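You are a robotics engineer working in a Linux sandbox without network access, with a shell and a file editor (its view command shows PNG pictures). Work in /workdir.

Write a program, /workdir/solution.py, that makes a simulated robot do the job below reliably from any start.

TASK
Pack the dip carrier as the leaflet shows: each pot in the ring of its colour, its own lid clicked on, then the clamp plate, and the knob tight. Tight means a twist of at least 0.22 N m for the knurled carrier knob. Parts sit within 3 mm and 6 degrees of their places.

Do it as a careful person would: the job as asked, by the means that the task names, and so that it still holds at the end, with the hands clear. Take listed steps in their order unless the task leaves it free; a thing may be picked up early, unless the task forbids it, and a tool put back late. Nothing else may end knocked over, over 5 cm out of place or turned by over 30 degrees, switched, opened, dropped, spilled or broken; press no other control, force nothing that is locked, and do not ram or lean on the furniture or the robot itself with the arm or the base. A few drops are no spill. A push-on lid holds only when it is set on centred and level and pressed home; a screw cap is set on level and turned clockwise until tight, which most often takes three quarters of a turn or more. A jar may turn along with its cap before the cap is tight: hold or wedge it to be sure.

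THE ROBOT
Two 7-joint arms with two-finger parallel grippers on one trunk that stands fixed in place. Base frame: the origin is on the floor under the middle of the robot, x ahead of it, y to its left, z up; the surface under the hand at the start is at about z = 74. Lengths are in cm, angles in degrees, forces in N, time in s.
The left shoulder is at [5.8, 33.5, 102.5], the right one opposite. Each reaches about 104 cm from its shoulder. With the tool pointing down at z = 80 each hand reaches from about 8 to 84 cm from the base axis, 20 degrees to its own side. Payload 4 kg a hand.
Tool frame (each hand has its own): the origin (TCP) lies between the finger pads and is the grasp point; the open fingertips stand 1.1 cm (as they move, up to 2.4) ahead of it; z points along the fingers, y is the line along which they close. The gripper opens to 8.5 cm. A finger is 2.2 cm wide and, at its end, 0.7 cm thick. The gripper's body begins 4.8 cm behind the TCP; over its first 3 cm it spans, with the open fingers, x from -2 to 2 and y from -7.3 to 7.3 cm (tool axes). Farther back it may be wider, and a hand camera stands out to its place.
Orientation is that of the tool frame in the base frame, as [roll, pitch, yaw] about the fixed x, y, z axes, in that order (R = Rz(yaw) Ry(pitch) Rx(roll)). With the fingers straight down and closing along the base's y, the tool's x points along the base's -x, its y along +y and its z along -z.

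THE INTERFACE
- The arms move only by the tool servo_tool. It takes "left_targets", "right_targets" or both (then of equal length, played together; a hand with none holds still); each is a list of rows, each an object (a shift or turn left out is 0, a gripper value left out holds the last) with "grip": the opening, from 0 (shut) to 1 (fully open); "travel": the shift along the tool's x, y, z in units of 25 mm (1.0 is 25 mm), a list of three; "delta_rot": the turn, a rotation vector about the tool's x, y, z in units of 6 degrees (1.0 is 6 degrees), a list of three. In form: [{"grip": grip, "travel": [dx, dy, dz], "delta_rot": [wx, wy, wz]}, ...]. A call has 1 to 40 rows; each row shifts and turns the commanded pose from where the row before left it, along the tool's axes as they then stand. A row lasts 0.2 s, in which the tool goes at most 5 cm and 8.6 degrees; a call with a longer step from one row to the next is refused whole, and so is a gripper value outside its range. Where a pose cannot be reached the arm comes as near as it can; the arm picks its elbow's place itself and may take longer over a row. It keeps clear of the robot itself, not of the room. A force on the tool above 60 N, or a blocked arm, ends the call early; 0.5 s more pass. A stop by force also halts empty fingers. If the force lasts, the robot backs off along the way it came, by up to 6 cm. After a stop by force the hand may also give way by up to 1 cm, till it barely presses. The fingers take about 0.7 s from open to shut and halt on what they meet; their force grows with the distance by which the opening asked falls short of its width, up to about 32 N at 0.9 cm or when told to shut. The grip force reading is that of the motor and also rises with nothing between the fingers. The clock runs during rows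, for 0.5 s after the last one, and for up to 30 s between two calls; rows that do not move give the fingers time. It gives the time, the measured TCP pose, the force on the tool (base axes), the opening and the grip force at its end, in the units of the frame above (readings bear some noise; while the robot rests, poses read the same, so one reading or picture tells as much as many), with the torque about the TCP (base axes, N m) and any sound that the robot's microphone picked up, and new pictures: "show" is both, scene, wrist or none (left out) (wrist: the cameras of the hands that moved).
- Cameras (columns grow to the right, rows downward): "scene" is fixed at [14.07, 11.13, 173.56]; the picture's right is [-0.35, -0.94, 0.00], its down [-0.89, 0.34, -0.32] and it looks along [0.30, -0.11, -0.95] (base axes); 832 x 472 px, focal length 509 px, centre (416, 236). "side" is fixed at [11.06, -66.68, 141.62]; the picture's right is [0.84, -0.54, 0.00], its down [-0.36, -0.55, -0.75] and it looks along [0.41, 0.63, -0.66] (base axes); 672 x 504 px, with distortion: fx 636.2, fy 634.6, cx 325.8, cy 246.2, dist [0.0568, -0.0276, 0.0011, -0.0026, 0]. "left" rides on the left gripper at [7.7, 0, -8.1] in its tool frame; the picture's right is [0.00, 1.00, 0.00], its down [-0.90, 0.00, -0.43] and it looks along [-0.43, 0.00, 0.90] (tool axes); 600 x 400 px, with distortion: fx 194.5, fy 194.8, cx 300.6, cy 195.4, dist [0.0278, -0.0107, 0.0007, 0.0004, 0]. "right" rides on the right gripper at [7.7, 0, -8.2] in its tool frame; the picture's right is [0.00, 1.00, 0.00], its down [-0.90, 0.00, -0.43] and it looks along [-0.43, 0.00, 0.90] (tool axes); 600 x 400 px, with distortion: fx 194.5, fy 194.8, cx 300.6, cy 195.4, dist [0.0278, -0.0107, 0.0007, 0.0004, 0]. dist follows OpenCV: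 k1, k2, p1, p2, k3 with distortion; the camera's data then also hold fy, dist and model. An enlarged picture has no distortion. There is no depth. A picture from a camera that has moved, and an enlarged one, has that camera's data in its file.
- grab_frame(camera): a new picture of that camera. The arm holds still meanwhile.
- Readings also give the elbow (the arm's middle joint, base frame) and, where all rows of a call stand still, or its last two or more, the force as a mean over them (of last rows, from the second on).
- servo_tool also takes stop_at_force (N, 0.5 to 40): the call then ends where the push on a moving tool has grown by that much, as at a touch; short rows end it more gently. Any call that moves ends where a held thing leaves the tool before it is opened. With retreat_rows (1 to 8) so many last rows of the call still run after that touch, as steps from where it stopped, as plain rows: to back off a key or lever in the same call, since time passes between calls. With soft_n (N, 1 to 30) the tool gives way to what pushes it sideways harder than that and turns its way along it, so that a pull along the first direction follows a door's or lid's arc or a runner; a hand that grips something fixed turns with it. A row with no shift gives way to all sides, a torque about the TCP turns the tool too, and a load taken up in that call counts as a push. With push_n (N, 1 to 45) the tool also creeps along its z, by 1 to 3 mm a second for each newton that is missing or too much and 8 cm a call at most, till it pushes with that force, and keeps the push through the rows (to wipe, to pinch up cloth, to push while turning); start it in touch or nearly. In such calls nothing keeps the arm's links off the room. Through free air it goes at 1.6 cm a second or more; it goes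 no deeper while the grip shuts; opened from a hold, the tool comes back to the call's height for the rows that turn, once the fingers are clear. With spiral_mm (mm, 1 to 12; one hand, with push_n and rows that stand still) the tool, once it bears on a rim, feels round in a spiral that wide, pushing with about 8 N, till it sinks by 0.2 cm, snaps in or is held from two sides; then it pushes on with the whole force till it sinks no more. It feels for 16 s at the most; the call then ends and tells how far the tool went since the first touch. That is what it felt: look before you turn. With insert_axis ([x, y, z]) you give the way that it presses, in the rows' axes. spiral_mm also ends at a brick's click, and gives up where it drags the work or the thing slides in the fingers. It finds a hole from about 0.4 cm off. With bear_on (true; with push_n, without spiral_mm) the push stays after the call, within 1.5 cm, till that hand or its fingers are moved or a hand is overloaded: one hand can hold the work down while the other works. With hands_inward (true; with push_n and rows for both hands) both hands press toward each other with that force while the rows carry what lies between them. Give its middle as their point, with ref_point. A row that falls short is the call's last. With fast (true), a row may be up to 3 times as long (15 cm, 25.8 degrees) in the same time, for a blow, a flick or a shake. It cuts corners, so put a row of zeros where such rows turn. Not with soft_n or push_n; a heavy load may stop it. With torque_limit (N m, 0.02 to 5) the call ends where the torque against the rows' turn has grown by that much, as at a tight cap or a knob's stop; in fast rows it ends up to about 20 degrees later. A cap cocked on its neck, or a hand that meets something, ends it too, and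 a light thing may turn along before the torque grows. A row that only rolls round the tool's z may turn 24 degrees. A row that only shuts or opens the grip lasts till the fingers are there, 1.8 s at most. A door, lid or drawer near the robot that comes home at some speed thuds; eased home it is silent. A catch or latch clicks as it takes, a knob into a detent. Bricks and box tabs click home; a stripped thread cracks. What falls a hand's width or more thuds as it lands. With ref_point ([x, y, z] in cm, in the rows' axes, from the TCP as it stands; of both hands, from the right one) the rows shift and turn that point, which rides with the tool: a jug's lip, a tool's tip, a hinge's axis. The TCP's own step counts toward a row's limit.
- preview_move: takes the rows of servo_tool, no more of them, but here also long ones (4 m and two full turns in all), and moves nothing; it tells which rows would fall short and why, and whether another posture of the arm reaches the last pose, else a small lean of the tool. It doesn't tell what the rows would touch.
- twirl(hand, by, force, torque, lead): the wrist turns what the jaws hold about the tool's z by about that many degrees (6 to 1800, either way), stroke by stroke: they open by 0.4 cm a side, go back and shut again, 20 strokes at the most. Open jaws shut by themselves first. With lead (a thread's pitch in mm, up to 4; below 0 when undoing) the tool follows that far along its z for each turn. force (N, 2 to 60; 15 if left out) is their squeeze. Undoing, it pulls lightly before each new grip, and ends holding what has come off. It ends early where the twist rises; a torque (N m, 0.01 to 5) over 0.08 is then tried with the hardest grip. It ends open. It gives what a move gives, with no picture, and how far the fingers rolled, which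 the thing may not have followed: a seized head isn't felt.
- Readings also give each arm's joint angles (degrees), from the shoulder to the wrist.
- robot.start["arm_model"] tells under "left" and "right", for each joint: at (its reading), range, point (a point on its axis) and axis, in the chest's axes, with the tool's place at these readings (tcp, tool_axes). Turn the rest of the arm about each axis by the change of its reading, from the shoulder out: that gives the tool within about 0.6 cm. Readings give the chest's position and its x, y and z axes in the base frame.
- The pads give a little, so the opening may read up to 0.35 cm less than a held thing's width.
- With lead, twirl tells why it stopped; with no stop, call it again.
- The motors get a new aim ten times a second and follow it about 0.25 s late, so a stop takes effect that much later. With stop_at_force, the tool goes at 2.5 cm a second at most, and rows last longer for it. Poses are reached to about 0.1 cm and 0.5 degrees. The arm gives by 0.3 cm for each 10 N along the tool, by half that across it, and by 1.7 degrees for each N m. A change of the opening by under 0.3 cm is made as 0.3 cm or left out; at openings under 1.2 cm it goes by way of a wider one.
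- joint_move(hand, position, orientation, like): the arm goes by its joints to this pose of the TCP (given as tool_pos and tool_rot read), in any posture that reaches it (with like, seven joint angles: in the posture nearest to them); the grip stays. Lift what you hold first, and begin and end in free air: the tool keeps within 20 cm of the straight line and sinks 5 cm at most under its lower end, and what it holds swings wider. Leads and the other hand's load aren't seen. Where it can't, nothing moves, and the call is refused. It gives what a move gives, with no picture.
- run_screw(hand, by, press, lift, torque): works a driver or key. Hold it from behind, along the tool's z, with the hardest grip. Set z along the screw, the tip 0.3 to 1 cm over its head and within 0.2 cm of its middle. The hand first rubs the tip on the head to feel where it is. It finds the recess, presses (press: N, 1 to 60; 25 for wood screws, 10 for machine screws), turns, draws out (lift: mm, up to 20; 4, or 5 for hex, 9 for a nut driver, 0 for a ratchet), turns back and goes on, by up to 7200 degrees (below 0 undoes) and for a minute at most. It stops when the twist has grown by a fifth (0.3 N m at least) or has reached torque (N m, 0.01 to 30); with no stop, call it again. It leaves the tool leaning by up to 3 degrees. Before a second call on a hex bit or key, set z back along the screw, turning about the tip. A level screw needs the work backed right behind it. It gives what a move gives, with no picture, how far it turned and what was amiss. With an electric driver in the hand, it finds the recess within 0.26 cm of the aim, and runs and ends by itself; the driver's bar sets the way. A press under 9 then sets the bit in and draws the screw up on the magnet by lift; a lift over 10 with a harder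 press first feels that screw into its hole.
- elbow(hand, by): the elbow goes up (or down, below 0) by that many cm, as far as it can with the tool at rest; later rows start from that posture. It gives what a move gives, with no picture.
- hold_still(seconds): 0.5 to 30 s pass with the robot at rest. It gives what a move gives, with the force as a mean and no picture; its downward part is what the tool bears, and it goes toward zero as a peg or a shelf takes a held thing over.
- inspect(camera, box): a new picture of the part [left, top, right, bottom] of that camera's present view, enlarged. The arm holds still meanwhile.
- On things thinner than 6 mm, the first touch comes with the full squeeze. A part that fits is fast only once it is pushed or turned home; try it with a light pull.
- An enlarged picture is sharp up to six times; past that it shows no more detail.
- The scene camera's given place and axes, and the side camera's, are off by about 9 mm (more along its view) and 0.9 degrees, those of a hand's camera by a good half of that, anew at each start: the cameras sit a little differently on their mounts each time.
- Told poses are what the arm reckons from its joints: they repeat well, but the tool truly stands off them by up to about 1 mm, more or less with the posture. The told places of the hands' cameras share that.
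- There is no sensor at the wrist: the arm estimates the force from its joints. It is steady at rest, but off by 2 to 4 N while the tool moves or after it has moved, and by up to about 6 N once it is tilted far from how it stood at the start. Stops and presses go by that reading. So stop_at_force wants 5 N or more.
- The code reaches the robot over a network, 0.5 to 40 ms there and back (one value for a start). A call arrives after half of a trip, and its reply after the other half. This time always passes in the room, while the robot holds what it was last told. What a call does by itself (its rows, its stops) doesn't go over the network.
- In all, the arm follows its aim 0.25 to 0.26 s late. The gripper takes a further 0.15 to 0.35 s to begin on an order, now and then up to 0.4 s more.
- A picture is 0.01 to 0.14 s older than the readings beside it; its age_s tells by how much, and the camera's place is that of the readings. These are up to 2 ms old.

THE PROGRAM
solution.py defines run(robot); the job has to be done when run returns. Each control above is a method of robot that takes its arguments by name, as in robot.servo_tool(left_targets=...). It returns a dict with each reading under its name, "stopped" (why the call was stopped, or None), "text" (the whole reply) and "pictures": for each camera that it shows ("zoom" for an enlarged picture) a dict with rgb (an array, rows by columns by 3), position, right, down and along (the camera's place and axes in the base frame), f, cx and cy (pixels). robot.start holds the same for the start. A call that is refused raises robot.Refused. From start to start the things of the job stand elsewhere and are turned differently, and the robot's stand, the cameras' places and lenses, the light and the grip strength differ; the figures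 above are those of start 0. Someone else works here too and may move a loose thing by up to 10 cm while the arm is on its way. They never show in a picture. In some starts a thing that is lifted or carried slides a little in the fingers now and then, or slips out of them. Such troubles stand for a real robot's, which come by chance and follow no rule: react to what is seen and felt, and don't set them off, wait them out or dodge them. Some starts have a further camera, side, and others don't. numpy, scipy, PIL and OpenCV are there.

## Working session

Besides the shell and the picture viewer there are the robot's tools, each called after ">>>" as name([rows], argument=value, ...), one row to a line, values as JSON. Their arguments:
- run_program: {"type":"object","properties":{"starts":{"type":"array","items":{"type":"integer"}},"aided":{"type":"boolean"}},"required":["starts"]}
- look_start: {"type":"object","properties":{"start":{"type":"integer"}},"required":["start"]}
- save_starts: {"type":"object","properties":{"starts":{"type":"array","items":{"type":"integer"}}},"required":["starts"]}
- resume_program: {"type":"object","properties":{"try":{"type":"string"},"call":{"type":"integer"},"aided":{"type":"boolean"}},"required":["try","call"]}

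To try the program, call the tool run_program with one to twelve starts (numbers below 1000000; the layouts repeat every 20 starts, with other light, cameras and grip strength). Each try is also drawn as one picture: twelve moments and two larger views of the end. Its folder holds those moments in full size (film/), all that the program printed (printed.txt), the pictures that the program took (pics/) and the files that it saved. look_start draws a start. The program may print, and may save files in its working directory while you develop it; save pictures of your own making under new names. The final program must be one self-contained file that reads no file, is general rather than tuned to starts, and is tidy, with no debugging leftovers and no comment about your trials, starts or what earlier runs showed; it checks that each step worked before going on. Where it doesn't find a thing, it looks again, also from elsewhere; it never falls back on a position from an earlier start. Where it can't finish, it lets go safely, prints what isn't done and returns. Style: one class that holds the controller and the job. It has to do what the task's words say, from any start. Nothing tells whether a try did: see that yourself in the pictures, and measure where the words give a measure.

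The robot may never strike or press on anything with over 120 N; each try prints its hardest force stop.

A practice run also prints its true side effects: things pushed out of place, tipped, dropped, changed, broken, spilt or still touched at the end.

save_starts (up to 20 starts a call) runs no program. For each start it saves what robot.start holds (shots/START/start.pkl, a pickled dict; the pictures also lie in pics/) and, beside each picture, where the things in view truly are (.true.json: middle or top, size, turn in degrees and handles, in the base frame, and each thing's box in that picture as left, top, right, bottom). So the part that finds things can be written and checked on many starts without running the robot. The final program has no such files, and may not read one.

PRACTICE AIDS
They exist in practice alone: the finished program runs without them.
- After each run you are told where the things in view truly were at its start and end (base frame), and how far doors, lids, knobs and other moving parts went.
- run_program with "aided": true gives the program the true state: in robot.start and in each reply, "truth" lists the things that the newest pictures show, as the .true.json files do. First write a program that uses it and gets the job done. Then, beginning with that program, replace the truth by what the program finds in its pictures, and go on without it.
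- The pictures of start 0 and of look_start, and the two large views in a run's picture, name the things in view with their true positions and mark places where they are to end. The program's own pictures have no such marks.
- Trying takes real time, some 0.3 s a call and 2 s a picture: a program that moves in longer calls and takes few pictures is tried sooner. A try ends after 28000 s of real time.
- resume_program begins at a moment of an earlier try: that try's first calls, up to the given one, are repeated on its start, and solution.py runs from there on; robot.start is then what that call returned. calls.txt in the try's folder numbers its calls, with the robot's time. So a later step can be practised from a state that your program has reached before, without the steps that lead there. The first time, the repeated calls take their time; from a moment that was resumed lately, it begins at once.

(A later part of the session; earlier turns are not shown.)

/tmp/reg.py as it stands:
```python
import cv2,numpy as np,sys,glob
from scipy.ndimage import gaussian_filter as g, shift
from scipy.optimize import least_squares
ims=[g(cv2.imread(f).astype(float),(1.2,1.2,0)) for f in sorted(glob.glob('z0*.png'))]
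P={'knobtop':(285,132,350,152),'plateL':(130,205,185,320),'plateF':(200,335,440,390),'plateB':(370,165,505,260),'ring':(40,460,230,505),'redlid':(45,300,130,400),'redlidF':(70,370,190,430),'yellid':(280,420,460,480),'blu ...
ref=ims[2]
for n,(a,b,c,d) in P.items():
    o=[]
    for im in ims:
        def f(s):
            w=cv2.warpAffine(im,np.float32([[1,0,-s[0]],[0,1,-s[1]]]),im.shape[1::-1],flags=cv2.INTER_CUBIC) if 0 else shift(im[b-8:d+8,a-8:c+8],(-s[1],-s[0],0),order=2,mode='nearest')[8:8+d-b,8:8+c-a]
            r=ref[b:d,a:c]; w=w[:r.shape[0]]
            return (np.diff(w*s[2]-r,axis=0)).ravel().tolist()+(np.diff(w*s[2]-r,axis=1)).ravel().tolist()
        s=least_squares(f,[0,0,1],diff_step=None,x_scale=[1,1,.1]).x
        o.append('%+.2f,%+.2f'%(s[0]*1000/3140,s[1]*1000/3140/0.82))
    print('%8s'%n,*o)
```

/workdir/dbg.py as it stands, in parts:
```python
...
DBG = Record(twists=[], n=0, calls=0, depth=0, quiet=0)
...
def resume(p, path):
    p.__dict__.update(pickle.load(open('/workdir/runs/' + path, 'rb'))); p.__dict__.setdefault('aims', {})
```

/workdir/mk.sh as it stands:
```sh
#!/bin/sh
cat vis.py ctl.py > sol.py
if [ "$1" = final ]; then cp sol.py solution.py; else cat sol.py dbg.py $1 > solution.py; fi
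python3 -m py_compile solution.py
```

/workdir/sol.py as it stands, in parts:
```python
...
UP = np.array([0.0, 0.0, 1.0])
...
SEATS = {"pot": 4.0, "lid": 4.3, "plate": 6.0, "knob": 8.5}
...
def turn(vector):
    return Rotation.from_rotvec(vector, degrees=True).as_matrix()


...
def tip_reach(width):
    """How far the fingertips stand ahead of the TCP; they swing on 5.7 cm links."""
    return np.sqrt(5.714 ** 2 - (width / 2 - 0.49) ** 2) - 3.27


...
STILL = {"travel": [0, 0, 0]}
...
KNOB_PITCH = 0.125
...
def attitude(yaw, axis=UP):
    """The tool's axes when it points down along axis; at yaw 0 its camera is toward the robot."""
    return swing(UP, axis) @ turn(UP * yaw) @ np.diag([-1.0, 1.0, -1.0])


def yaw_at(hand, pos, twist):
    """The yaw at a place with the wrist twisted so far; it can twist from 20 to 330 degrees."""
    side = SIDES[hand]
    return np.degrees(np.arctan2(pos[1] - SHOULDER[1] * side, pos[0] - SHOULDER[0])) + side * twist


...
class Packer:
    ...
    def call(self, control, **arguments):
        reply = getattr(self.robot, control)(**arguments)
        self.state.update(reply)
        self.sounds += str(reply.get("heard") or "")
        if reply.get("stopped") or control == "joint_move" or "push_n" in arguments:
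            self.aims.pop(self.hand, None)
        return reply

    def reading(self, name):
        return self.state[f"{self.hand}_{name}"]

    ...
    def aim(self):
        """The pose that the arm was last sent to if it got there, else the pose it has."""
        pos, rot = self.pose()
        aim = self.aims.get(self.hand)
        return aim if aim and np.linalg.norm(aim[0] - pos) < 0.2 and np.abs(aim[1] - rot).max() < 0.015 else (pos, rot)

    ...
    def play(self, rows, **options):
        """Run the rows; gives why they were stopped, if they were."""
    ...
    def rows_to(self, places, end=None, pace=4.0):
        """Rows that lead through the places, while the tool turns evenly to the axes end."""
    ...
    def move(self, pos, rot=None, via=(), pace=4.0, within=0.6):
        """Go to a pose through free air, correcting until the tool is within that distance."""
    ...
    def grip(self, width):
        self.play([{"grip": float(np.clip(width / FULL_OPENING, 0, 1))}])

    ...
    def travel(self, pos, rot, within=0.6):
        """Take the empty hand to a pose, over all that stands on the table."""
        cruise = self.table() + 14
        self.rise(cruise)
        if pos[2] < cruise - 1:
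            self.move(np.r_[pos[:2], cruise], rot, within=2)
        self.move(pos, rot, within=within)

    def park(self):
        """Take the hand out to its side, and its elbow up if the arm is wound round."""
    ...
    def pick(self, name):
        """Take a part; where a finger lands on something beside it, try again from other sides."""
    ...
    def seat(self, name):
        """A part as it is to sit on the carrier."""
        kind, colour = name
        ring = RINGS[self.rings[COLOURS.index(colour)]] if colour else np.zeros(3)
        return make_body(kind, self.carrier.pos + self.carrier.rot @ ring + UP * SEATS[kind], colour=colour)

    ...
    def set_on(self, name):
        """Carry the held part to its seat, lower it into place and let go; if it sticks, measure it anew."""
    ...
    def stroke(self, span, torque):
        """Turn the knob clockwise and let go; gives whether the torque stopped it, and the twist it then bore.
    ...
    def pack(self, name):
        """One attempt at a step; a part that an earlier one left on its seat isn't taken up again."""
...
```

```bash
cd /workdir && for r in 028_start70006 029_start302 031_start302 032_start302 033_start217 033_start206 033_start203; do echo "== $r"; ls runs/$r | grep -v '^v0' | tr '\n' ' '; echo; cat runs/$r/printed.txt | cut -c1-700 | head -30; done; ls runs/026_start302/pics | grep -c side;  ls runs/027_start70006/pics | grep -c side; wc -l runs/026_start302/calls.txt runs/027_start70006/calls.txt
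```

```text
== 028_start70006
calls.txt film film.png log.txt pics printed.txt solution.py 
[45.9, -3.6, 82.8] 49.0
open 91.5 Mz -0.13 ff 0.0 knob 49.0 
held 86.6 Mz 0.28 ff 30.3 knob 49.0 
   open 86.6 Mz -0.18 ff 0.1 knob 49.0 
held 80.1 Mz 0.42 ff 29.4 knob 49.0 
   open 79.6 Mz -0.2 ff 0.0 knob 49.0 
held 74.0 Mz 0.13 ff 29.4 knob 49.0 
   open 73.5 Mz -0.04 ff 0.1 knob 49.0 
held 67.8 Mz 0.03 ff 29.7 knob 49.0 
   open 67.8 Mz 0.04 ff 0.0 knob 49.0 
held 62.4 Mz 0.45 ff 29.8 knob 49.0 
   open 62.4 Mz -0.09 ff 0.1 knob 49.0 
held 56.5 Mz 0.27 ff 29.2 knob 49.0 
   open 55.5 Mz 0.0 ff 0.0 knob 49.0 
held 36.0 Mz 0.24 ff 29.2 knob 49.0 
   open 35.5 Mz -0.01 ff 0.0 knob 49.0 
held 16.2 Mz 0.12 ff 29.8 knob 49.0 
   open 15.6 Mz -0.06 ff 0.0 knob 49.0 
held -3.7 Mz 0.21 ff 29.4 knob 49.0 
   open -4.4 Mz -0.12 ff 0.0 knob 49.0 
twists pops 0 0 calls 30 pics 0 sim 790.8 real 93
== 029_start302
calls.txt film film.png log.txt pics printed.txt solution.py 
[51.7, 1.4, 82.8] -166.0
open 92.5 Mz 0.19 ff 0.2 knob -166.0 
held 87.3 Mz 0.58 ff 28.3 knob -166.0 
   open 86.3 Mz 0.23 ff 0.0 knob -166.0 
held 81.2 Mz 0.53 ff 28.5 knob -166.0 
   open 80.2 Mz 0.11 ff 0.1 knob -166.0 
held 75.2 Mz 0.52 ff 29.6 knob -166.0 
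   open 74.2 Mz 0.2 ff 0.0 knob -166.0 
held 68.8 Mz 0.13 ff 29.3 knob -166.0 
   open 68.3 Mz 0.02 ff 0.0 knob -166.0 
held 62.6 Mz 0.26 ff 28.1 knob -166.0 
   open 62.6 Mz 0.1 ff 0.0 knob -166.0 
held 57.2 Mz 0.63 ff 27.9 knob -166.0 
   open 56.2 Mz 0.06 ff 0.1 knob -166.0 
held 36.8 Mz 0.17 ff 28.6 knob -166.0 
   open 36.3 Mz 0.09 ff 0.0 knob -166.0 
held 17.0 Mz 0.51 ff 28.8 knob -166.0 
   open 16.4 Mz -0.07 ff 0.0 knob -166.0 
held -3.1 Mz 0.58 ff 28.9 knob -166.0 
   open -3.6 Mz 0.12 ff 0.0 knob -166.0 
twists pops 0 0 calls 30 pics 0 sim 801.9 real 72
== 031_start302
calls.txt film film.png log.txt pics printed.txt solution.py 
6 -0.05 -160.0 82.8 80.8 0 44444 
6 -0.11 -154.0 82.8 80.8 0 44444 
6 -0.02 -148.0 82.9 80.8 0 44444 
6 -0.14 -142.0 82.9 80.8 0 44444 
10 -0.05 -132.0 82.9 80.8 0 44444 
10 -0.02 -122.0 82.9 80.8 0 44444 
10 0.01 -112.0 82.9 80.8 0 44444 
15 0.03 -97.0 82.9 80.8 0 44444 
15 0.03 -82.0 82.9 80.8 0 44444 
20 0.04 -62.0 82.9 80.8 0 44444 
20 0.03 -42.0 82.9 80.8 0 44444 
-20 -0.04 -62.0 82.9 80.8 0 44444 
-20 -0.03 -82.0 82.9 80.8 0 44444 
-15 0.02 -97.0 82.9 80.8 0 44444 
-15 0.08 -112.0 82.9 80.8 0 44444 
-10 -0.01 -122.0 82.9 80.8 0 44444 
-10 0.25 -132.0 82.9 80.8 0 44444 
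-10 0.07 -142.0 82.9 80.8 0 44444 
-10 0.14 -152.0 82.9 80.8 0 44444 
-10 -0.21 -162.0 82.8 80.7 0 44444 
-10 0.26 -166.0 82.8 80.7 0 44444 
-10 0.53 -166.0 82.8 80.7 0 44444 
-10 0.34 -166.0 82.8 80.7 0 44444 
twists pops 0 0 calls 74 pics 0 sim 866.1 real 195
== 032_start302
calls.txt film film.png log.txt pics printed.txt solution.py 
set -159.0 83.6 
9 strokes 54.0 82.9 
0.29 24.0 82.9 
0.04 -6.0 82.9 
-0.07 -36.0 82.9 
-0.07 -66.0 82.9 
0.13 -96.0 82.9 
0.03 -126.0 82.9 
0.25 -156.0 82.8 
0.35 -160.0 82.8 
0.33 -160.0 82.8 
0.39 -160.0 82.8 
0.75 -160.0 82.8 
0.54 -160.0 82.8 
0.54 -160.0 82.8 
0.45 -160.0 82.8 
0.36 -160.0 82.8 
0.59 -160.0 82.8 
0.56 -160.0 82.8 
0.49 -160.0 82.8 
L True 0.21 -160.0 82.8 
L True 0.32 -160.0 82.8 
L True 0.27 -160.0 82.8 
twists L2 L0 L17 L-2 L11 L0 L-16 L-2 L-8 29 4 -6 -6 13 3 25 35 33 39 75 54 54 45 36 59 56 49 LS20 LS32 LS27 pops 0 0 calls 197 pics 12 sim 377.4 real 567
== 033_start217
calls.txt film film.png log.txt pics printed.txt solution.py 
set:-28/83.6 9L:-170/82.9 150:40/82.9 1:16/82.9 11:-8/82.9 24:-27/82.8 21:-27/82.8 21:-27/82.8 18:-27/82.8 11:-27/82.8 15:-27/82.8 23:-27/82.8 25:-27/82.8 20:-27/82.8 28:-27/82.8 38:-27/82.8 19:-27/82.8 L1:-27/82.8 L1:-27/82.8
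twists pops 0 0 calls 180 pics 12 sim 357.6 real 443
== 033_start206
calls.txt film film.png log.txt pics printed.txt solution.py 
set:43/83.6 9L:-103/82.9 150:106/82.9 4:82/82.9 12:59/82.8 31:44/82.8 14:43/82.8 22:43/82.8 13:42/82.8 1:42/82.8 12:42/82.8 24:42/82.8 13:42/82.8 10:42/82.8 13:42/82.8 12:42/82.8 10:42/82.8 L1:42/82.8 L1:42/82.8
twists pops 0 0 calls 176 pics 12 sim 347.6 real 414
== 033_start203
calls.txt film film.png log.txt pics printed.txt solution.py 
set:-141/83.6 9L:72/82.9 150:-77/82.9 -1:-101/82.9 12:-124/82.8 25:-141/82.8 24:-141/82.8 30:-141/82.8 17:-141/82.8 28:-141/82.8 23:-141/82.8 28:-141/82.8 23:-142/82.8 30:-142/82.8 23:-142/82.8 34:-143/82.8 29:-143/82.8 L1:-143/82.8 L1:-143/82.8
twists pops 0 0 calls 194 pics 18 sim 379.2 real 461
2
2
  415 runs/026_start302/calls.txt
  402 runs/027_start70006/calls.txt
  817 total
```

```bash
cd /workdir && head -3 runs/031_start302/calls.txt; tail -3 runs/031_start302/calls.txt; tail -4 runs/026_start302/calls.txt; cat > k9.py <<'EOF'
def MAIN(p):
    R=p.robot.r
    def truth(cam='scene'):
        return {t['name']:t for t in R.grab_frame(camera=cam)['truth']}
    T=truth(); k=T['knurled carrier knob']
    p.hand='right'
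    pic=R.grab_frame(camera='side')['pictures']['side']
    d=np.array(k['centre'])-UP*1.8-pic['position']; u=pic['cx']+pic['f']*(d@pic['right'])/(d@pic['along']); v=pic['cy']+pic['f']*(d@pic['down'])/(d@pic['along'])
    box=[int(u-66),int(v-50),int(u+66),int(v+50)]
    pos=np.array(k['centre'])+UP*(1.25+tip_reach(3.4)-1.7)
    mid=yaw_at('right',pos,175)
    p.travel(pos+UP*12,attitude(mid)); p.grip(4.6)
    n=[0]
    def rep(a):
        p.move(pos+UP*12,attitude(mid),within=2)
        ims=[R.inspect(camera='side',box=box)['pictures']['zoom']['rgb'].astype(float) for i in range(2)]
        cv2.imwrite('z%02d.png'%n[0],np.mean(ims,0)[...,::-1].round().astype(np.uint8)); n[0]+=1
        T=truth('right'); k=T['knurled carrier knob']
        print(n[0]-1,a,k['yaw'],k['centre'][2],T['clamp plate']['centre'][2],''.join(str(t['centre'][2])[-1] for n,t in sorted(T.items()) if n.endswith('dip lid')),p.sounds); p.sounds=''
    rep('start')
    for d in [110,-40,-25,-20,-15,-15,-20]:
        p.move(pos+UP*1.5,attitude(mid-d/2),within=2); p.move(pos,pace=1.0,within=.15)
        p.grip(0); p.play(p.rows_to([pos], turn(UP*d)@p.aim()[1])+[STILL]*2); p.grip(4.6)
        rep(d)
    p.park()
EOF
./mk.sh k9.py
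```

```text
1 3.0 s servo_tool
2 5.9 s servo_tool
3 6.6 s servo_tool
511 859.8 s grab_frame
512 861.1 s servo_tool
513 866.1 s servo_tool
412 753.2 s servo_tool
413 755.0 s servo_tool
414 755.0 s inspect
415 758.4 s servo_tool
```

>>> resume_program(try="026_start302", call=415, aided=true)

```text
start 302: the program ran to its end; ended at 837 s after 72 calls; force stops 0; side effects: none; picture: runs/037_start302/film.png
truly, at the start (base frame, cm): slate dip carrier middle [51.7, 1.4, 78.5], turned -91.0 degrees; red dip pot middle [38.9, -18.3, 76.8], turned -91.0 degrees; yellow dip pot middle [48.9, 16.7, 76.8], turned -104.0 degrees; green dip pot middle [41.8, 19.0, 76.8], turned 90.0 degrees; blue dip pot middle [48.4, -25.0, 76.8], turned -89.0 degrees; white dip pot middle [42.2, 31.5, 76.8], turned -133.0 degrees; clamp plate middle [61.6, -18.3, 75.6], turned 92.0 degrees; red dip lid middle [62.2, 17.1, 75.3], turned -73.0 degrees; yellow dip lid middle [49.9, -17.2, 75.3], turned 92.0 degrees; green dip lid middle [59.8, 30.1, 75.3], turned 69.0 degrees; blue dip lid middle [51.0, 31.4, 75.3], turned -158.0 degrees; white dip lid middle [49.6, -35.0, 75.3], turned -16.0 degrees; knurled carrier knob middle [35.0, -28.7, 75.2], turned 167.0 degrees; dip lid board middle [53.0, -24.1, 74.4], turned -88.0 degrees; dip pot board middle [52.8, 26.0, 74.4], turned -90.0 degrees
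truly, at the end (base frame, cm): slate dip carrier middle [51.7, 1.4, 78.5], turned -91.0 degrees; red dip pot middle [45.0, 1.5, 77.6], turned -74.0 degrees; yellow dip pot middle [49.5, -5.0, 77.6], turned -100.0 degrees; blue dip pot middle [57.4, 5.2, 77.6], turned -105.0 degrees; white dip pot middle [49.8, 8.0, 77.6], turned -101.0 degrees; clamp plate middle [51.6, 1.4, 80.7], turned 113.0 degrees; red dip lid middle [45.0, 1.5, 79.4], turned -139.0 degrees; yellow dip lid middle [49.4, -4.9, 79.4], turned 106.0 degrees; green dip lid middle [57.2, -2.8, 79.4], turned 20.0 degrees; blue dip lid middle [57.4, 5.2, 79.4], turned 173.0 degrees; white dip lid middle [49.8, 8.0, 79.4], turned -7.0 degrees; knurled carrier knob middle [51.7, 1.4, 82.8], turned -166.0 degrees; dip pot board middle [52.8, 26.0, 74.4], turned -90.0 degrees; dip lid board middle [53.0, -24.1, 74.4], turned -88.0 degrees
0 start -166.0 82.8 80.7 44444 
1 110 -57.0 82.9 80.8 44444 
2 -40 -97.0 82.9 80.8 44444 
3 -25 -122.0 82.9 80.8 44444 
4 -20 -142.0 82.9 80.8 44444 
5 -15 -156.0 82.8 80.8 44444 
6 -15 -166.0 82.8 80.7 44444 
7 -20 -166.0 82.8 80.7 44444 
twists pops 0 0 calls 46 pics 0 sim 836.7 real 87
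```

View /workdir/runs/037_start302/z00.png

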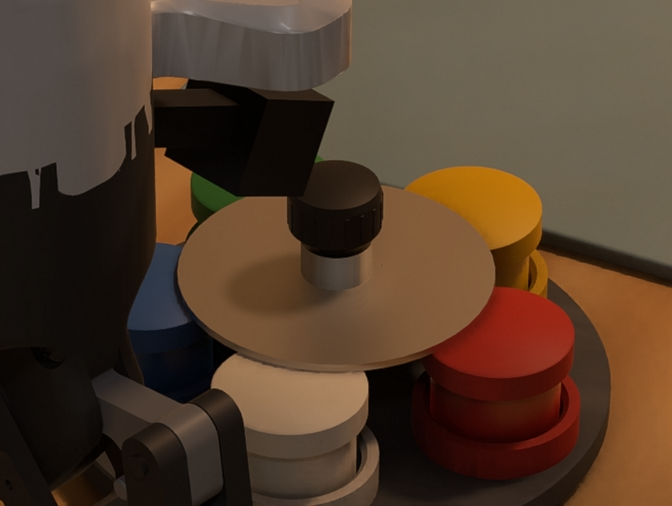

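```bash
cd /workdir/runs/037_start302 && sed -e "s/^P=.*/P={'knobtop':(315,152,360,172),'plateF':(260,345,420,385),'plateB':(400,180,500,260),'ring':(430,440,570,490),'redlidF':(440,360,570,410),'yellid':(430,155,545,200)}/" -e 's/ref=ims\[2\]/ref=ims[1]/' /tmp/reg.py > /tmp/reg2.py && python3 /tmp/reg2.py
```

```text
 knobtop -0.08,+0.31 +0.00,+0.00 -0.06,+0.11 -0.03,+0.17 -0.07,+0.22 -0.04,+0.25 -0.07,+0.27 -0.07,+0.26
  plateF +0.07,+0.18 +0.00,+0.00 -0.00,+0.02 +0.01,+0.07 -0.01,+0.08 -0.02,+0.09 -0.05,+0.09 -0.05,+0.09
  plateB -0.01,+0.21 +0.00,+0.00 -0.01,+0.02 +0.01,+0.07 +0.03,+0.10 +0.04,+0.13 +0.04,+0.14 +0.05,+0.14
    ring +0.00,-0.00 +0.00,+0.00 -0.02,-0.00 -0.02,-0.02 -0.05,-0.02 -0.06,-0.03 -0.08,-0.03 -0.09,-0.03
 redlidF +0.01,+0.01 +0.00,+0.00 -0.01,-0.00 -0.01,-0.01 -0.04,-0.02 -0.06,-0.02 -0.08,-0.02 -0.08,-0.01
  yellid -0.01,+0.08 +0.00,+0.00 -0.01,-0.00 -0.01,+0.01 -0.02,+0.02 -0.01,+0.04 -0.01,+0.04 -0.01,+0.05
```

```bash
cd /workdir && tail -2 runs/036_start217/calls.txt; cat > k10.py <<'EOF'
def MAIN(p):
    R=p.robot.r
    def truth(cam='scene'):
        return {t['name']:t for t in R.grab_frame(camera=cam)['truth']}
    p.hand='right'
    k=truth('right')['knurled carrier knob']
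    pos=np.array(k['centre'])+UP*(1.25+tip_reach(3.4)-1.7)
    mid=yaw_at('right',pos,175)
    p.travel(pos+UP*5,attitude(mid+40)); p.grip(4.6); p.move(pos,pace=1.0,within=.15)
    def rot(d): p.play(p.rows_to([pos], turn(UP*d)@p.aim()[1])+[STILL]*2)
    M=[]
    for c in range(8):
        row=[]
        for d in [8,8,16,-16,-8,-12,-8]:
            p.grip(0); rot(d); m=p.reading('moment')[2]; p.grip(4.6); m-=p.reading('moment')[2]
            row.append(m)
            if c in (0,7): print(c,d,truth('right')['knurled carrier knob']['yaw'],p.sounds); p.sounds=''
        M.append(row)
    print(np.array(M)); print(np.mean(M,0))
    p.park()
EOF
./mk.sh k10.py
```

```text
462 798.1 s servo_tool
463 800.7 s servo_tool
```

>>> resume_program(try="036_start217", call=463, aided=true)

```text
start 217: the program ran to its end; ended at 1048 s after 188 calls; force stops 0; side effects: none; picture: runs/038_start217/film.png
truly, at the start (base frame, cm): slate dip carrier middle [47.8, -4.0, 78.5], turned -90.0 degrees; red dip pot middle [31.7, -23.4, 76.5], turned -27.0 degrees; yellow dip pot middle [44.4, 14.0, 76.8], turned -125.0 degrees; green dip pot middle [36.2, 13.9, 76.8], turned 89.0 degrees; blue dip pot middle [48.5, -34.8, 76.8], turned 36.0 degrees; white dip pot middle [36.3, 22.9, 76.8], turned 89.0 degrees; clamp plate middle [56.8, -24.5, 75.6], turned 88.0 degrees; red dip lid middle [54.2, 13.6, 75.3], turned 89.0 degrees; yellow dip lid middle [45.2, -22.6, 75.3], turned 88.0 degrees; green dip lid middle [54.3, 22.6, 75.3], turned 89.0 degrees; blue dip lid middle [46.4, 24.3, 75.3], turned 58.0 degrees; white dip lid middle [52.2, -42.6, 75.3], turned -5.0 degrees; knurled carrier knob middle [38.6, -39.5, 76.0], turned -73.0 degrees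; dip pot board middle [47.3, 20.7, 74.4], turned -91.0 degrees; dip lid board middle [47.8, -29.7, 74.4], turned -92.0 degrees
truly, at the end (base frame, cm): slate dip carrier middle [47.8, -4.0, 78.5], turned -90.0 degrees; red dip pot middle [41.1, -4.1, 77.6], turned -50.0 degrees; yellow dip pot middle [45.8, -10.4, 77.6], turned -146.0 degrees; green dip pot middle [53.3, -8.0, 77.6], turned 68.0 degrees; white dip pot middle [45.8, 2.5, 77.6], turned 77.0 degrees; clamp plate middle [47.9, -4.0, 80.7], turned 113.0 degrees; red dip lid middle [41.1, -4.1, 79.4], turned 65.0 degrees; yellow dip lid middle [45.8, -10.3, 79.3], turned 102.0 degrees; green dip lid middle [53.3, -8.0, 79.3], turned 79.0 degrees; blue dip lid middle [53.3, 0.0, 79.3], turned 36.0 degrees; white dip lid middle [45.8, 2.5, 79.3], turned 16.0 degrees; knurled carrier knob middle [47.8, -4.0, 82.8], turned -115.0 degrees; dip lid board middle [47.8, -29.7, 74.4], turned -92.0 degrees; dip pot board middle [47.3, 20.7, 74.4], turned -91.0 degrees
0 8 -106.0 
0 8 -99.0 
0 16 -83.0 
0 -16 -98.0 
0 -8 -105.0 
0 -12 -112.0 
0 -8 -113.0 
7 8 -114.0 
7 8 -114.0 
7 16 -109.0 
7 -16 -114.0 
7 -8 -114.0 
7 -12 -114.0 
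7 -8 -115.0 
[[-0.24 -0.25 -0.07  0.43  0.36  0.24  0.25]
 [-0.22 -0.32 -0.42  0.41  0.29  0.2   0.05]
 [-0.32 -0.3  -0.1   0.3   0.24  0.41  0.16]
 [-0.23 -0.27 -0.12  0.07  0.41  0.33  0.15]
 [-0.06 -0.1  -0.36  0.41  0.27  0.14  0.49]
 [-0.15 -0.34 -0.16  0.32  0.14  0.52  0.37]
 [-0.05 -0.03 -0.37  0.36  0.39  0.47  0.21]
 [-0.26 -0.1  -0.41  0.36  0.25  0.21  0.18]]
[-0.19 -0.21 -0.25  0.33  0.29  0.32  0.23]
twists pops 0 0 calls 173 pics 0 sim 1047.6 real 458
```

```bash
cd /workdir && for r in 033_start217 033_start206 033_start203 032_start302; do echo "== $r"; awk '/> sight/{f=1} f{print} /STROKE/{if(f)exit}' runs/$r/log.txt | sed -e "s/J \[[^]]*\]//" -e 's/(right hand).*//' | grep -v look | cut -c1-170; done
```

```text
== 033_start217
> sight (after call 40)
      fit  knob [47.66 -4.08 86.71] t0.9 s0.77 d [-0.09 -0.04 -0.08] pics [12]
      fit  carrier [47.66 -3.96 75.56] t0.0 s0.85 d [-0.02 -0.   -0.  ] pics [12]
    #42 servo r n3   t 70.3 [47.79, -4.08, 86.76] [-179.8, 0.1, 137.3] F [-1.9, -0.9, 2.1] Mz 0.19 w 3.31  [-0.02 -0.11  0.06]  
    #43 servo r n3   t 71.4 [47.81, -3.94, 86.67] [-179.8, 0.1, 137.3] F [0.1, -1.9, 1.4] Mz 0.26 w 3.31  [ 0.    0.03 -0.03]  
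    #44 servo r n10 {'stop_at_force': 7}  t 74.0 [47.83, -4.0, 85.54] [-179.8, 0.2, 137.3] F [-0.5, -3.4, 4.4] Mz -0.21 w 3.31  [ 0.02 -0.03  0.14]  
    #45 servo r n1  g0.54 t 74.9 [47.83, -3.96, 85.44] [-179.9, -0.3, 137.3] F [-1.4, -0.7, 1.5] Mz 0.0 w 4.61  [0.02 0.01 0.04]  
    #46 servo r n4   t 76.3 [47.72, -3.96, 84.72] [180.0, -0.3, 147.9] F [-0.9, -0.3, 3.4] Mz -0.16 w 4.61  [ 0.06  0.   -0.03]  
    #47 servo r n1  g0.00 t 77.9 [47.74, -3.94, 84.75] [-180.0, -0.3, 147.8] F [0.1, -0.4, 3.5] Mz -0.13 w 3.37  [0.08 0.02 0.  ]  
    #48 servo r n28 {'torque_limit': 2.0}  t 84.0 [47.78, -3.98, 84.67] [-179.8, -0.1, -56.3] F [2.2, -0.3, 2.3] Mz 0.07 w 3.37  [ 0.12 -0.02 -0.  ]  
    #49 servo r n4   t 85.3 [47.77, -3.99, 84.66] [-179.8, 0.0, -68.0] F [0.6, -3.2, 2.3] Mz 0.02 w 3.37  [ 0.11 -0.03 -0.01]  
    #50 servo r n1  g0.54 t 86.5 [47.75, -3.93, 84.79] [-179.8, 0.0, -68.0] F [-2.0, -0.8, 2.3] Mz -0.25 w 4.64  [0.09 0.03 0.12]  
  STROKE 216 0.27 False 
== 033_start206
> sight (after call 40)
      fit  knob [45.8  -3.63 86.81] t0.5 s0.76 d [-0.   -0.   -0.03] pics [12]
      fit  carrier [45.85 -3.62 75.6 ] t0.0 s0.85 d [ 0.02 -0.   -0.  ] pics [12]
    #42 servo r n3   t 70.2 [45.86, -3.6, 86.61] [-179.6, 0.0, 138.8] F [0.0, -0.3, 0.1] Mz 0.1 w 3.35  [-0.02  0.01  0.02]  
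    #43 servo r n10 {'stop_at_force': 7}  t 72.7 [45.9, -3.62, 85.46] [-179.7, 0.1, 138.9] F [-0.2, -1.6, 3.4] Mz 0.28 w 3.35  [ 0.02 -0.01  0.17]  
    #44 servo r n1  g0.54 t 73.8 [45.84, -3.62, 85.32] [-179.7, 0.1, 138.9] F [-0.5, -0.8, 0.5] Mz 0.25 w 4.55  [-0.04 -0.01  0.03]  
    #45 servo r n4   t 75.2 [45.78, -3.64, 84.86] [-179.7, 0.1, 149.8] F [0.7, 0.2, 0.7] Mz 0.05 w 4.55  [-0.07 -0.02  0.07]  
    #46 servo r n1  g0.00 t 76.8 [45.85, -3.6, 84.89] [-179.8, 0.1, 149.7] F [0.9, -0.3, 0.7] Mz 0.14 w 3.33  [-0.    0.02  0.1 ]  
    #47 servo r n28 {'torque_limit': 2.0}  t 83.0 [45.94, -3.71, 84.84] [-179.8, 0.1, -54.3] F [2.0, -3.3, 0.6] Mz 0.33 w 3.33  [ 0.09 -0.09  0.13]  
    #48 servo r n4   t 84.3 [45.92, -3.72, 84.84] [-179.8, 0.1, -66.5] F [1.6, -2.7, -0.2] Mz 0.21 w 3.33  [ 0.07 -0.1   0.13]  
    #49 servo r n1  g0.54 t 85.5 [45.82, -3.64, 84.85] [-179.8, 0.1, -66.6] F [-0.7, -0.2, -0.9] Mz 0.03 w 4.6  [-0.03 -0.02  0.14]  
  STROKE 216 0.18 False 
== 033_start203
> sight (after call 57)
      fit  knob [42.6   1.03 86.62] t0.5 s0.73 d [ 0.01 -0.09 -0.11] pics [18]
      fit  carrier [42.68  1.03 75.57] t0.0 s0.83 d [-0.   -0.03 -0.  ] pics [18]
    #59 servo r n3   t 96.8 [42.53, 1.13, 86.49] [179.9, -0.3, 145.1] F [-0.9, 0.5, 1.3] Mz -0.05 w 3.35  [-0.07  0.03 -0.03]  
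    #60 servo r n10 {'stop_at_force': 7}  t 99.3 [42.64, 1.12, 85.35] [180.0, -0.2, 145.1] F [2.0, -1.8, 2.8] Mz -0.06 w 3.35  [0.04 0.02 0.13]  
    #61 servo r n1  g0.54 t 100.4 [42.53, 1.12, 85.23] [180.0, -0.2, 145.1] F [-0.6, -1.9, 0.3] Mz -0.08 w 4.65  [-0.07  0.02  0.01]  
    #62 servo r n4   t 101.7 [42.58, 1.07, 84.77] [180.0, -0.1, 155.9] F [-0.6, -1.9, -0.6] Mz -0.03 w 4.65  [-0.1   0.04  0.01]  
    #63 servo r n1  g0.00 t 103.5 [42.59, 1.09, 84.78] [179.9, -0.1, 155.9] F [-0.5, -1.8, -0.6] Mz -0.02 w 3.35  [-0.09  0.06  0.02]  
    #64 servo r n28 {'torque_limit': 2.0}  t 109.6 [42.87, 0.88, 84.71] [-179.8, 0.1, -48.4] F [0.7, -4.7, 0.0] Mz 0.01 w 3.35  [ 0.19 -0.15  0.03]  
    #65 servo r n4   t 110.9 [42.83, 0.86, 84.7] [-179.7, 0.0, -60.7] F [3.0, -6.6, -0.9] Mz -0.08 w 3.35  [ 0.15 -0.17  0.02]  
    #66 servo r n1  g0.54 t 112.5 [42.83, 0.86, 84.71] [-179.6, 0.1, -60.8] F [-2.9, -2.6, -0.9] Mz -0.06 w 4.56  [ 0.15 -0.17  0.03]  
  STROKE 216 -0.02 False 
== 032_start302
> sight (after call 40)
      fit  knob [51.68  1.43 86.75] t0.4 s0.73 d [ 0.05 -0.01  0.03] pics [12]
      fit  carrier [51.68  1.4  75.51] t0.0 s0.84 d [ 0.03 -0.01 -0.  ] pics [12]
    #42 servo r n3   t 70.0 [51.61, 1.42, 86.51] [-179.8, -0.3, 139.4] F [-2.4, 2.1, -0.6] Mz 0.05 w 3.4  [-0.02  0.04  0.06]  
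    #43 servo r n10 {'stop_at_force': 7}  t 72.5 [51.63, 1.38, 85.35] [-179.8, -0.2, 139.3] F [0.3, -1.4, 0.3] Mz 0.21 w 3.4  [-0.   0.   0.2]  
    #44 servo r n1  g0.54 t 73.6 [51.61, 1.45, 85.18] [-179.8, -0.2, 139.3] F [0.7, 0.1, -0.7] Mz 0.16 w 4.6  [-0.02  0.07  0.03]  
    #45 servo r n4   t 75.0 [51.63, 1.42, 84.75] [-179.9, -0.2, 150.2] F [-0.1, 1.7, -1.2] Mz 0.26 w 4.6  [-0.05  0.02  0.05]  
    #46 servo r n1  g0.00 t 76.6 [51.61, 1.37, 84.78] [-179.8, -0.2, 150.2] F [-1.6, -0.1, -1.0] Mz 0.22 w 3.36  [-0.07 -0.03  0.08]  
    #47 servo r n28 {'torque_limit': 2.0}  t 82.8 [51.76, 1.24, 84.71] [-179.9, 0.1, -54.0] F [-0.4, -1.7, 0.5] Mz 0.12 w 3.36  [ 0.08 -0.16  0.09]  
    #48 servo r n4   t 84.1 [51.74, 1.24, 84.71] [-179.8, 0.0, -66.0] F [1.7, -4.0, 0.0] Mz 0.1 w 3.36  [ 0.06 -0.16  0.09]  
    #49 servo r n1  g0.54 t 85.6 [51.74, 1.23, 84.71] [-179.8, 0.0, -66.1] F [-0.3, 1.3, -0.3] Mz 0.08 w 4.63  [ 0.06 -0.17  0.09]  
  STROKE 216 0.02 False 
```

```bash
cd /workdir && cat > k11.py <<'EOF'
def MAIN(p):
    t=p.robot.r.start['time_s']; name=('knob',None)
    if t<350:
        resume(p,'023_start217/state152.pkl'); p.aims={}
        SEATS['plate']=5.7; p.pack(('plate',None))
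    else:
        resume(p,'023_start217/state281.pkl'); p.aims={}
        p.packed=[n for n in p.packed]; p.fixed=lambda: [p.carrier]+[p.seat(n) for n in p.packed]
    p.pick(name)
    if t>=350:
        keep=p.packed; p.packed=[]
        p.sight=lambda: None
    p.set_on(name)
    out=[]
    def rep(a):
        T={t['name']:t for t in p.robot.r.grab_frame(camera='right')['truth']}
        k=T['knurled carrier knob']; pl=T.get('clamp plate')
        out.append('%s:%d/%s/%s%s '%(a,k['yaw'],k['centre'][2],pl and pl['centre'][2],p.sounds)); p.sounds=''
    rep('set')
    for i in range(9): r=p.stroke(216,2.0)
    rep('9L')
    p.stroke(150,2.0); rep('150')
    for i in range(7): r=p.stroke(24,2.0); rep('%d'%(100*r[1]))
    for i in range(5): r=p.stroke(216,2.0); rep('L%d'%(100*r[1]))
    p.park(); print(*out); DBG.twists=[]
EOF
./mk.sh k11.py; sed -n '152p;281p' runs/023_start217/calls.txt
```

```text
152 259.4 s inspect
281 464.8 s inspect
```

>>> resume_program(try="023_start217", call=152, aided=true)

```text
start 217: the program ran to its end; ended at 622 s after 165 calls; force stops 0; side effects: none; picture: runs/039_start217/film.png
truly, at the start (base frame, cm): slate dip carrier middle [47.8, -4.0, 78.5], turned -90.0 degrees; red dip pot middle [31.7, -23.4, 76.5], turned -27.0 degrees; yellow dip pot middle [44.4, 14.0, 76.8], turned -125.0 degrees; green dip pot middle [36.2, 13.9, 76.8], turned 89.0 degrees; blue dip pot middle [48.5, -34.8, 76.8], turned 36.0 degrees; white dip pot middle [36.3, 22.9, 76.8], turned 89.0 degrees; clamp plate middle [56.8, -24.5, 75.6], turned 88.0 degrees; red dip lid middle [54.2, 13.6, 75.3], turned 89.0 degrees; yellow dip lid middle [45.2, -22.6, 75.3], turned 88.0 degrees; green dip lid middle [54.3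, 22.6, 75.3], turned 89.0 degrees; blue dip lid middle [46.4, 24.3, 75.3], turned 58.0 degrees; white dip lid middle [52.2, -42.6, 75.3], turned -5.0 degrees; knurled carrier knob middle [38.6, -39.5, 76.0], turned -73.0 degrees; dip pot board middle [47.3, 20.7, 74.4], turned -91.0 degrees; dip lid board middle [47.8, -29.7, 74.4], turned -92.0 degrees
truly, at the end (base frame, cm): slate dip carrier middle [47.8, -4.0, 78.5], turned -90.0 degrees; red dip pot middle [41.0, -4.0, 77.6], turned -51.0 degrees; yellow dip pot middle [45.7, -10.4, 77.6], turned -146.0 degrees; green dip pot middle [53.2, -8.0, 77.6], turned 68.0 degrees; blue dip pot middle [53.3, 0.0, 77.6], turned -29.0 degrees; white dip pot middle [45.7, 2.4, 77.6], turned 77.0 degrees; clamp plate middle [47.9, -4.0, 80.4], turned 114.0 degrees; red dip lid middle [54.2, 13.6, 75.3], turned 89.0 degrees; yellow dip lid middle [45.2, -22.6, 75.3], turned 88.0 degrees; green dip lid middle [54.3, 22.6, 75.3], turned 89.0 degrees; blue dip lid middle [46.4, 24.3, 75.3], turned 58.0 degrees; white dip lid middle [52.2, -42.7, 75.3], turned -5.0 degrees; knurled carrier knob middle [47.8, -4.0, 82.5], turned 136.0 degrees; dip lid board middle [47.8, -29.7, 74.4], turned -92.0 degrees; dip pot board middle [47.3, 20.7, 74.4], turned -91.0 degrees
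set:-22/83.6/80.4  9L:-168/82.9/80.4  150:41/82.9/80.4  19:17/82.9/80.4  -7:-7/82.8/80.4  2:-31/82.8/80.4  -14:-54/82.8/80.4  -13:-78/82.8/80.4  0:-103/82.8/80.4  1:-127/82.8/80.4  L5:17/82.7/80.4  L-7:160/82.7/80.4  L15:-56/82.6/80.4  L21:138/82.5/80.4  L38:136/82.5/80.4 
twists pops 0 0 calls 150 pics 7 sim 622.2 real 524
```

```bash
cd /workdir && cat > k12.py <<'EOF'
def MAIN(p):
    R=p.robot.r
    def truth(cam='right'):
        return {t['name']:t for t in R.grab_frame(camera=cam)['truth']}
    p.hand='right'
    k=truth()['knurled carrier knob']
    base=np.array(k['centre'])+UP*(1.25+tip_reach(3.4))
    pos=base-UP*1.7
    mid=yaw_at('right',pos,175)
    p.travel(pos+UP*5,attitude(mid+40)); p.grip(4.6)
    def rep(a):
        T=truth(); print(a,T['knurled carrier knob']['yaw'],T['slate dip carrier']['yaw'] if 'slate dip carrier' in T else '',p.sounds); p.sounds=''
    def strokes(depth,n=2,span=60,**o):
        q=base-UP*depth
        for i in range(n):
            p.move(q,attitude(mid+span/2),pace=1.0,within=.15); p.grip(0)
            p.play(p.rows_to([q],attitude(mid-span/2))+[STILL]*2,**o); p.grip(4.6)
    rep('start')
    strokes(1.0); rep('1.0')
    strokes(1.7); rep('1.7')
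    strokes(1.7); rep('1.7')
    strokes(2.3); rep('2.3')
    strokes(2.9); rep('2.9')
    strokes(3.5); rep('3.5')
    p.move(pos,attitude(mid+30),pace=1.0,within=.15)
    for i in range(2):
        r=p.call('twirl',hand='right',by=120,force=60,torque=1.5,lead=1.25); print(r['text'][:300]); p.aims.clear(); rep('twirl')
    p.park()
EOF
./mk.sh k12.py
```

```text
(no output)
```

>>> resume_program(try="036_start217", call=463, aided=true)

```text
start 217: the program ran to its end; ended at 917 s after 65 calls; force stops 0; side effects: dip knob is still touched; picture: runs/040_start217/film.png
truly, at the start (base frame, cm): slate dip carrier middle [47.8, -4.0, 78.5], turned -90.0 degrees; red dip pot middle [31.7, -23.4, 76.5], turned -27.0 degrees; yellow dip pot middle [44.4, 14.0, 76.8], turned -125.0 degrees; green dip pot middle [36.2, 13.9, 76.8], turned 89.0 degrees; blue dip pot middle [48.5, -34.8, 76.8], turned 36.0 degrees; white dip pot middle [36.3, 22.9, 76.8], turned 89.0 degrees; clamp plate middle [56.8, -24.5, 75.6], turned 88.0 degrees; red dip lid middle [54.2, 13.6, 75.3], turned 89.0 degrees; yellow dip lid middle [45.2, -22.6, 75.3], turned 88.0 degrees; green dip lid middle [54.3, 22.6, 75.3], turned 89.0 degrees; blue dip lid middle [46.4, 24.3, 75.3], turned 58.0 degrees; white dip lid middle [52.2, -42.6, 75.3], turned -5.0 degrees; knurled carrier knob middle [38.6, -39.5, 76.0], turned -73.0 degrees; dip pot board middle [47.3, 20.7, 74.4], turned -91.0 degrees; dip lid board middle [47.8, -29.7, 74.4], turned -92.0 degrees
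truly, at the end (base frame, cm): slate dip carrier middle [38.2, -42.2, 93.7], turned -57.0 degrees; red dip pot middle [32.6, -45.9, 92.9], turned -17.0 degrees; yellow dip pot middle [40.0, -48.6, 93.0], turned -112.0 degrees; green dip pot middle [45.0, -42.6, 92.9], turned 102.0 degrees; blue dip pot middle [40.6, -35.9, 92.6], turned 5.0 degrees; white dip pot middle [33.0, -37.9, 92.7], turned 110.0 degrees; clamp plate middle [38.3, -42.1, 96.0], turned 146.0 degrees; red dip lid middle [32.6, -45.9, 94.7], turned 98.0 degrees; yellow dip lid middle [40.0, -48.6, 94.8], turned 136.0 degrees; green dip lid middle [45.0, -42.5, 94.6], turned 112.0 degrees; blue dip lid middle [40.6, -35.8, 94.4], turned 69.0 degrees; white dip lid middle [33.0, -37.8, 94.4], turned 50.0 degrees; knurled carrier knob middle [38.2, -42.0, 98.0], turned -90.0 degrees; dip lid board middle [47.8, -29.7, 74.4], turned -92.0 degrees; dip pot board middle [47.3, 20.7, 74.4], turned -91.0 degrees
start -106.0 -90.0 
1.0 -115.0 -90.0 popsnap
1.7 -117.0 -90.0 
1.7 -118.0 -90.0 
2.3 -121.0 -90.0 popsnappopsnap
2.9 -122.0 -90.0 popsnappopsnap
3.5 -123.0 -90.0 popsnappopsnap
time_s: 907.7
left_tool_pos: [38.01, 41.98, 100.0]
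left_tool_rot: [179.9, 0.3, -105.4]
left_force: [0.9, -0.1, -2.1]
left_moment: [-0.02, 0.26, -0.12]
left_gripper_width: 8.51
left_finger_force: 0.0
left_joint angles: [-19.6, 6.6, -4.4, 108.5, 0.9, 64.8, 120.3]
left_elbow: [10.3, 35.1, 144.3]
right_
twirl -123.0 -90.0 pop
time_s: 910.6
left_tool_pos: [38.02, 41.98, 100.0]
left_tool_rot: [179.9, 0.3, -105.4]
left_force: [1.0, -0.2, -2.3]
left_moment: [-0.01, 0.26, -0.11]
left_gripper_width: 8.51
left_finger_force: 0.2
left_joint angles: [-19.6, 6.6, -4.4, 108.5, 0.9, 64.8, 120.3]
left_elbow: [10.3, 35.1, 144.3]
right_
twirl -123.0 -90.0 
twists pops 0 0 calls 55 pics 0 sim 916.6 real 158
```

```bash
cd /workdir && grep -n inspect runs/026_start302/calls.txt | tail -8 | tr '\n' ' '; echo; grep -n inspect runs/027_start70006/calls.txt | tail -8| tr '\n' ' '; tail -1 runs/039_start217/calls.txt; sed -i 's/for c in range(8):/for c in range(4):/; s/if c in (0,7)/if c in (0,3)/' k10.py; ./mk.sh k10.py; sed -i "s/k=truth('right')\['knurled carrier knob'\]$/k=truth()['knurled carrier knob']/" k10.py; ./mk.sh k10.py; head -8 k10.py
```

```text
285:285 465.6 s inspect 289:289 470.3 s inspect 295:295 480.5 s inspect 302:302 495.3 s inspect 305:305 499.3 s inspect 309:309 503.8 s inspect 315:315 516.7 s inspect 414:414 755.0 s inspect 
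282:282 461.5 s inspect 286:286 466.2 s inspect 292:292 476.1 s inspect 297:297 488.0 s inspect 300:300 492.2 s inspect 304:304 496.6 s inspect 310:310 509.8 s inspect 401:401 742.8 s inspect 317 622.2 s servo_tool
def MAIN(p):
    R=p.robot.r
    def truth(cam='scene'):
        return {t['name']:t for t in R.grab_frame(camera=cam)['truth']}
    p.hand='right'
    k=truth()['knurled carrier knob']
    pos=np.array(k['centre'])+UP*(1.25+tip_reach(3.4)-1.7)
    mid=yaw_at('right',pos,175)
```

>>> resume_program(try="039_start217", call=317, aided=true)

```text
start 217: the program ran to its end; ended at 753 s after 104 calls; force stops 0; side effects: none; picture: runs/041_start217/film.png
truly, at the start (base frame, cm): slate dip carrier middle [47.8, -4.0, 78.5], turned -90.0 degrees; red dip pot middle [31.7, -23.4, 76.5], turned -27.0 degrees; yellow dip pot middle [44.4, 14.0, 76.8], turned -125.0 degrees; green dip pot middle [36.2, 13.9, 76.8], turned 89.0 degrees; blue dip pot middle [48.5, -34.8, 76.8], turned 36.0 degrees; white dip pot middle [36.3, 22.9, 76.8], turned 89.0 degrees; clamp plate middle [56.8, -24.5, 75.6], turned 88.0 degrees; red dip lid middle [54.2, 13.6, 75.3], turned 89.0 degrees; yellow dip lid middle [45.2, -22.6, 75.3], turned 88.0 degrees; green dip lid middle [54.3, 22.6, 75.3], turned 89.0 degrees; blue dip lid middle [46.4, 24.3, 75.3], turned 58.0 degrees; white dip lid middle [52.2, -42.6, 75.3], turned -5.0 degrees; knurled carrier knob middle [38.6, -39.5, 76.0], turned -73.0 degrees; dip pot board middle [47.3, 20.7, 74.4], turned -91.0 degrees; dip lid board middle [47.8, -29.7, 74.4], turned -92.0 degrees
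truly, at the end (base frame, cm): slate dip carrier middle [47.8, -4.0, 78.5], turned -90.0 degrees; red dip pot middle [41.0, -4.0, 77.6], turned -51.0 degrees; yellow dip pot middle [45.7, -10.4, 77.6], turned -146.0 degrees; green dip pot middle [53.2, -8.0, 77.6], turned 68.0 degrees; blue dip pot middle [53.2, 0.0, 77.6], turned -28.0 degrees; white dip pot middle [45.7, 2.4, 77.6], turned 77.0 degrees; clamp plate middle [47.9, -4.0, 80.4], turned 114.0 degrees; red dip lid middle [54.2, 13.6, 75.3], turned 89.0 degrees; yellow dip lid middle [45.2, -22.6, 75.3], turned 88.0 degrees; green dip lid middle [54.3, 22.6, 75.3], turned 89.0 degrees; blue dip lid middle [46.4, 24.3, 75.3], turned 58.0 degrees; white dip lid middle [52.2, -42.7, 75.3], turned -5.0 degrees; knurled carrier knob middle [47.8, -4.0, 82.5], turned 139.0 degrees; dip lid board middle [47.8, -29.7, 74.4], turned -92.0 degrees; dip pot board middle [47.3, 20.7, 74.4], turned -91.0 degrees
0 8 136.0 
0 8 139.0 
0 16 154.0 
0 -16 143.0 
0 -8 139.0 
0 -12 138.0 
0 -8 138.0 
3 8 138.0 
3 8 138.0 
3 16 150.0 
3 -16 141.0 
3 -8 139.0 
3 -12 139.0 
3 -8 139.0 
[[-0.14 -0.22  0.    0.49  0.46  0.3   0.  ]
 [-0.22 -0.23 -0.11  0.1   0.42  0.2   0.53]
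 [-0.59 -0.38 -0.17  0.28  0.49  0.23  0.14]
 [-0.14  0.06 -0.14  0.52  0.38 -0.01  0.46]]
[-0.27 -0.19 -0.11  0.35  0.44  0.18  0.28]
twists pops 0 0 calls 89 pics 0 sim 753.4 real 176
```

```bash
cd /workdir && sed -n 315,326p runs/026_start302/calls.txt | tr '\n' ';'; echo; sed -n 310,320p runs/027_start70006/calls.txt | tr '\n' ';'; cat > k13.py <<'EOF'
def MAIN(p):
    R=p.robot.r
    def truth(cam='right'):
        return {t['name']:t for t in R.grab_frame(camera=cam)['truth']}
    p.hand='right'
    T=truth(); k=T['knurled carrier knob']; print(k,T['clamp plate'], p.state['right_gripper_width'])
    pos=np.r_[k['centre'][:2],84.1+tip_reach(3.4)-1.7]
    mid=yaw_at('right',pos,175); out=[]
    def rep(a):
        T=truth(); k=T['knurled carrier knob']; pl=T.get('clamp plate')
        out.append('%s:%d/%s/%s%s '%(a,k['yaw'],k['centre'][2],pl and pl['centre'][2],p.sounds)); p.sounds=''
    def stroke(span):
        p.move(pos+UP*KNOB_PITCH*span/360,attitude(mid+span/2),pace=1.0,within=.25); p.grip(0)
        p.play(p.rows_to([pos],attitude(mid-span/2))+[STILL]*2); m=p.reading('moment')[2]; p.grip(4.6)
        return m-p.reading('moment')[2]
    rep('set')
    for i in range(9): stroke(216)
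    rep('9L'); stroke(170); rep('170')
    for i in range(6): rep('%d'%(100*stroke(24)))
    p.park(); print(*out)
EOF
./mk.sh k13.py
```

```text
315 516.7 s inspect;316 517.9 s servo_tool;317 519.0 s servo_tool;318 521.5 s servo_tool;319 522.8 s servo_tool;320 524.1 s servo_tool;321 525.8 s servo_tool;322 532.3 s servo_tool;323 533.6 s servo_tool;324 535.2 s servo_tool;325 541.9 s servo_tool;326 543.1 s servo_tool;
310 509.8 s inspect;311 510.9 s servo_tool;312 513.5 s servo_tool;313 514.6 s servo_tool;314 515.9 s servo_tool;315 517.6 s servo_tool;316 526.5 s servo_tool;317 527.8 s servo_tool;318 529.4 s servo_tool;319 536.1 s servo_tool;320 537.3 s servo_tool;
```

>>> resume_program(try="026_start302", call=319, aided=true)

```text
start 302: the program ran to its end; ended at 723 s after 76 calls; force stops 0; side effects: none; picture: runs/042_start302/film.png
truly, at the start (base frame, cm): slate dip carrier middle [51.7, 1.4, 78.5], turned -91.0 degrees; red dip pot middle [38.9, -18.3, 76.8], turned -91.0 degrees; yellow dip pot middle [48.9, 16.7, 76.8], turned -104.0 degrees; green dip pot middle [41.8, 19.0, 76.8], turned 90.0 degrees; blue dip pot middle [48.4, -25.0, 76.8], turned -89.0 degrees; white dip pot middle [42.2, 31.5, 76.8], turned -133.0 degrees; clamp plate middle [61.6, -18.3, 75.6], turned 92.0 degrees; red dip lid middle [62.2, 17.1, 75.3], turned -73.0 degrees; yellow dip lid middle [49.9, -17.2, 75.3], turned 92.0 degrees; green dip lid middle [59.8, 30.1, 75.3], turned 69.0 degrees; blue dip lid middle [51.0, 31.4, 75.3], turned -158.0 degrees; white dip lid middle [49.6, -35.0, 75.3], turned -16.0 degrees; knurled carrier knob middle [35.0, -28.7, 75.2], turned 167.0 degrees; dip lid board middle [53.0, -24.1, 74.4], turned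 -88.0 degrees; dip pot board middle [52.8, 26.0, 74.4], turned -90.0 degrees
truly, at the end (base frame, cm): slate dip carrier middle [51.7, 1.4, 78.5], turned -91.0 degrees; red dip pot middle [45.0, 1.5, 77.6], turned -73.0 degrees; yellow dip pot middle [49.5, -4.9, 77.6], turned -100.0 degrees; green dip pot middle [57.2, -2.8, 77.6], turned 58.0 degrees; blue dip pot middle [57.4, 5.3, 77.6], turned -105.0 degrees; white dip pot middle [49.8, 8.0, 77.6], turned -101.0 degrees; clamp plate middle [51.6, 1.4, 80.7], turned 113.0 degrees; red dip lid middle [45.0, 1.5, 79.4], turned -139.0 degrees; yellow dip lid middle [49.4, -4.9, 79.4], turned 106.0 degrees; green dip lid middle [57.2, -2.8, 79.4], turned 20.0 degrees; blue dip lid middle [57.4, 5.3, 79.4], turned 173.0 degrees; white dip lid middle [49.8, 8.0, 79.3], turned -7.0 degrees; knurled carrier knob middle [51.7, 1.4, 82.8], turned -166.0 degrees; dip pot board middle [52.8, 26.0, 74.4], turned -90.0 degrees; dip lid board middle [53.0, -24.1, 74.4], turned -88.0 degrees
{'name': 'knurled carrier knob', 'centre': [51.7, 1.4, 83.6], 'size': [3.4, 3.4, 2.5], 'yaw': -166.0, 'tilt': 0, 'foot_top_z': [82.3, 84.8]} {'name': 'clamp plate', 'centre': [51.7, 1.4, 80.8], 'size': [11.6, 11.6, 1.7], 'yaw': 114.0, 'tilt': 1, 'foot_top_z': [79.9, 81.8]} 4.6
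set:-166/83.6/80.8  9L:49/82.9/80.8  170:-120/82.9/80.8popsnap  12:-144/82.9/80.8  27:-166/82.8/80.7  0:-166/82.8/80.7  34:-166/82.8/80.7  6:-166/82.8/80.7  26:-166/82.8/80.7 
twists pops 0 0 calls 66 pics 0 sim 722.6 real 235
```

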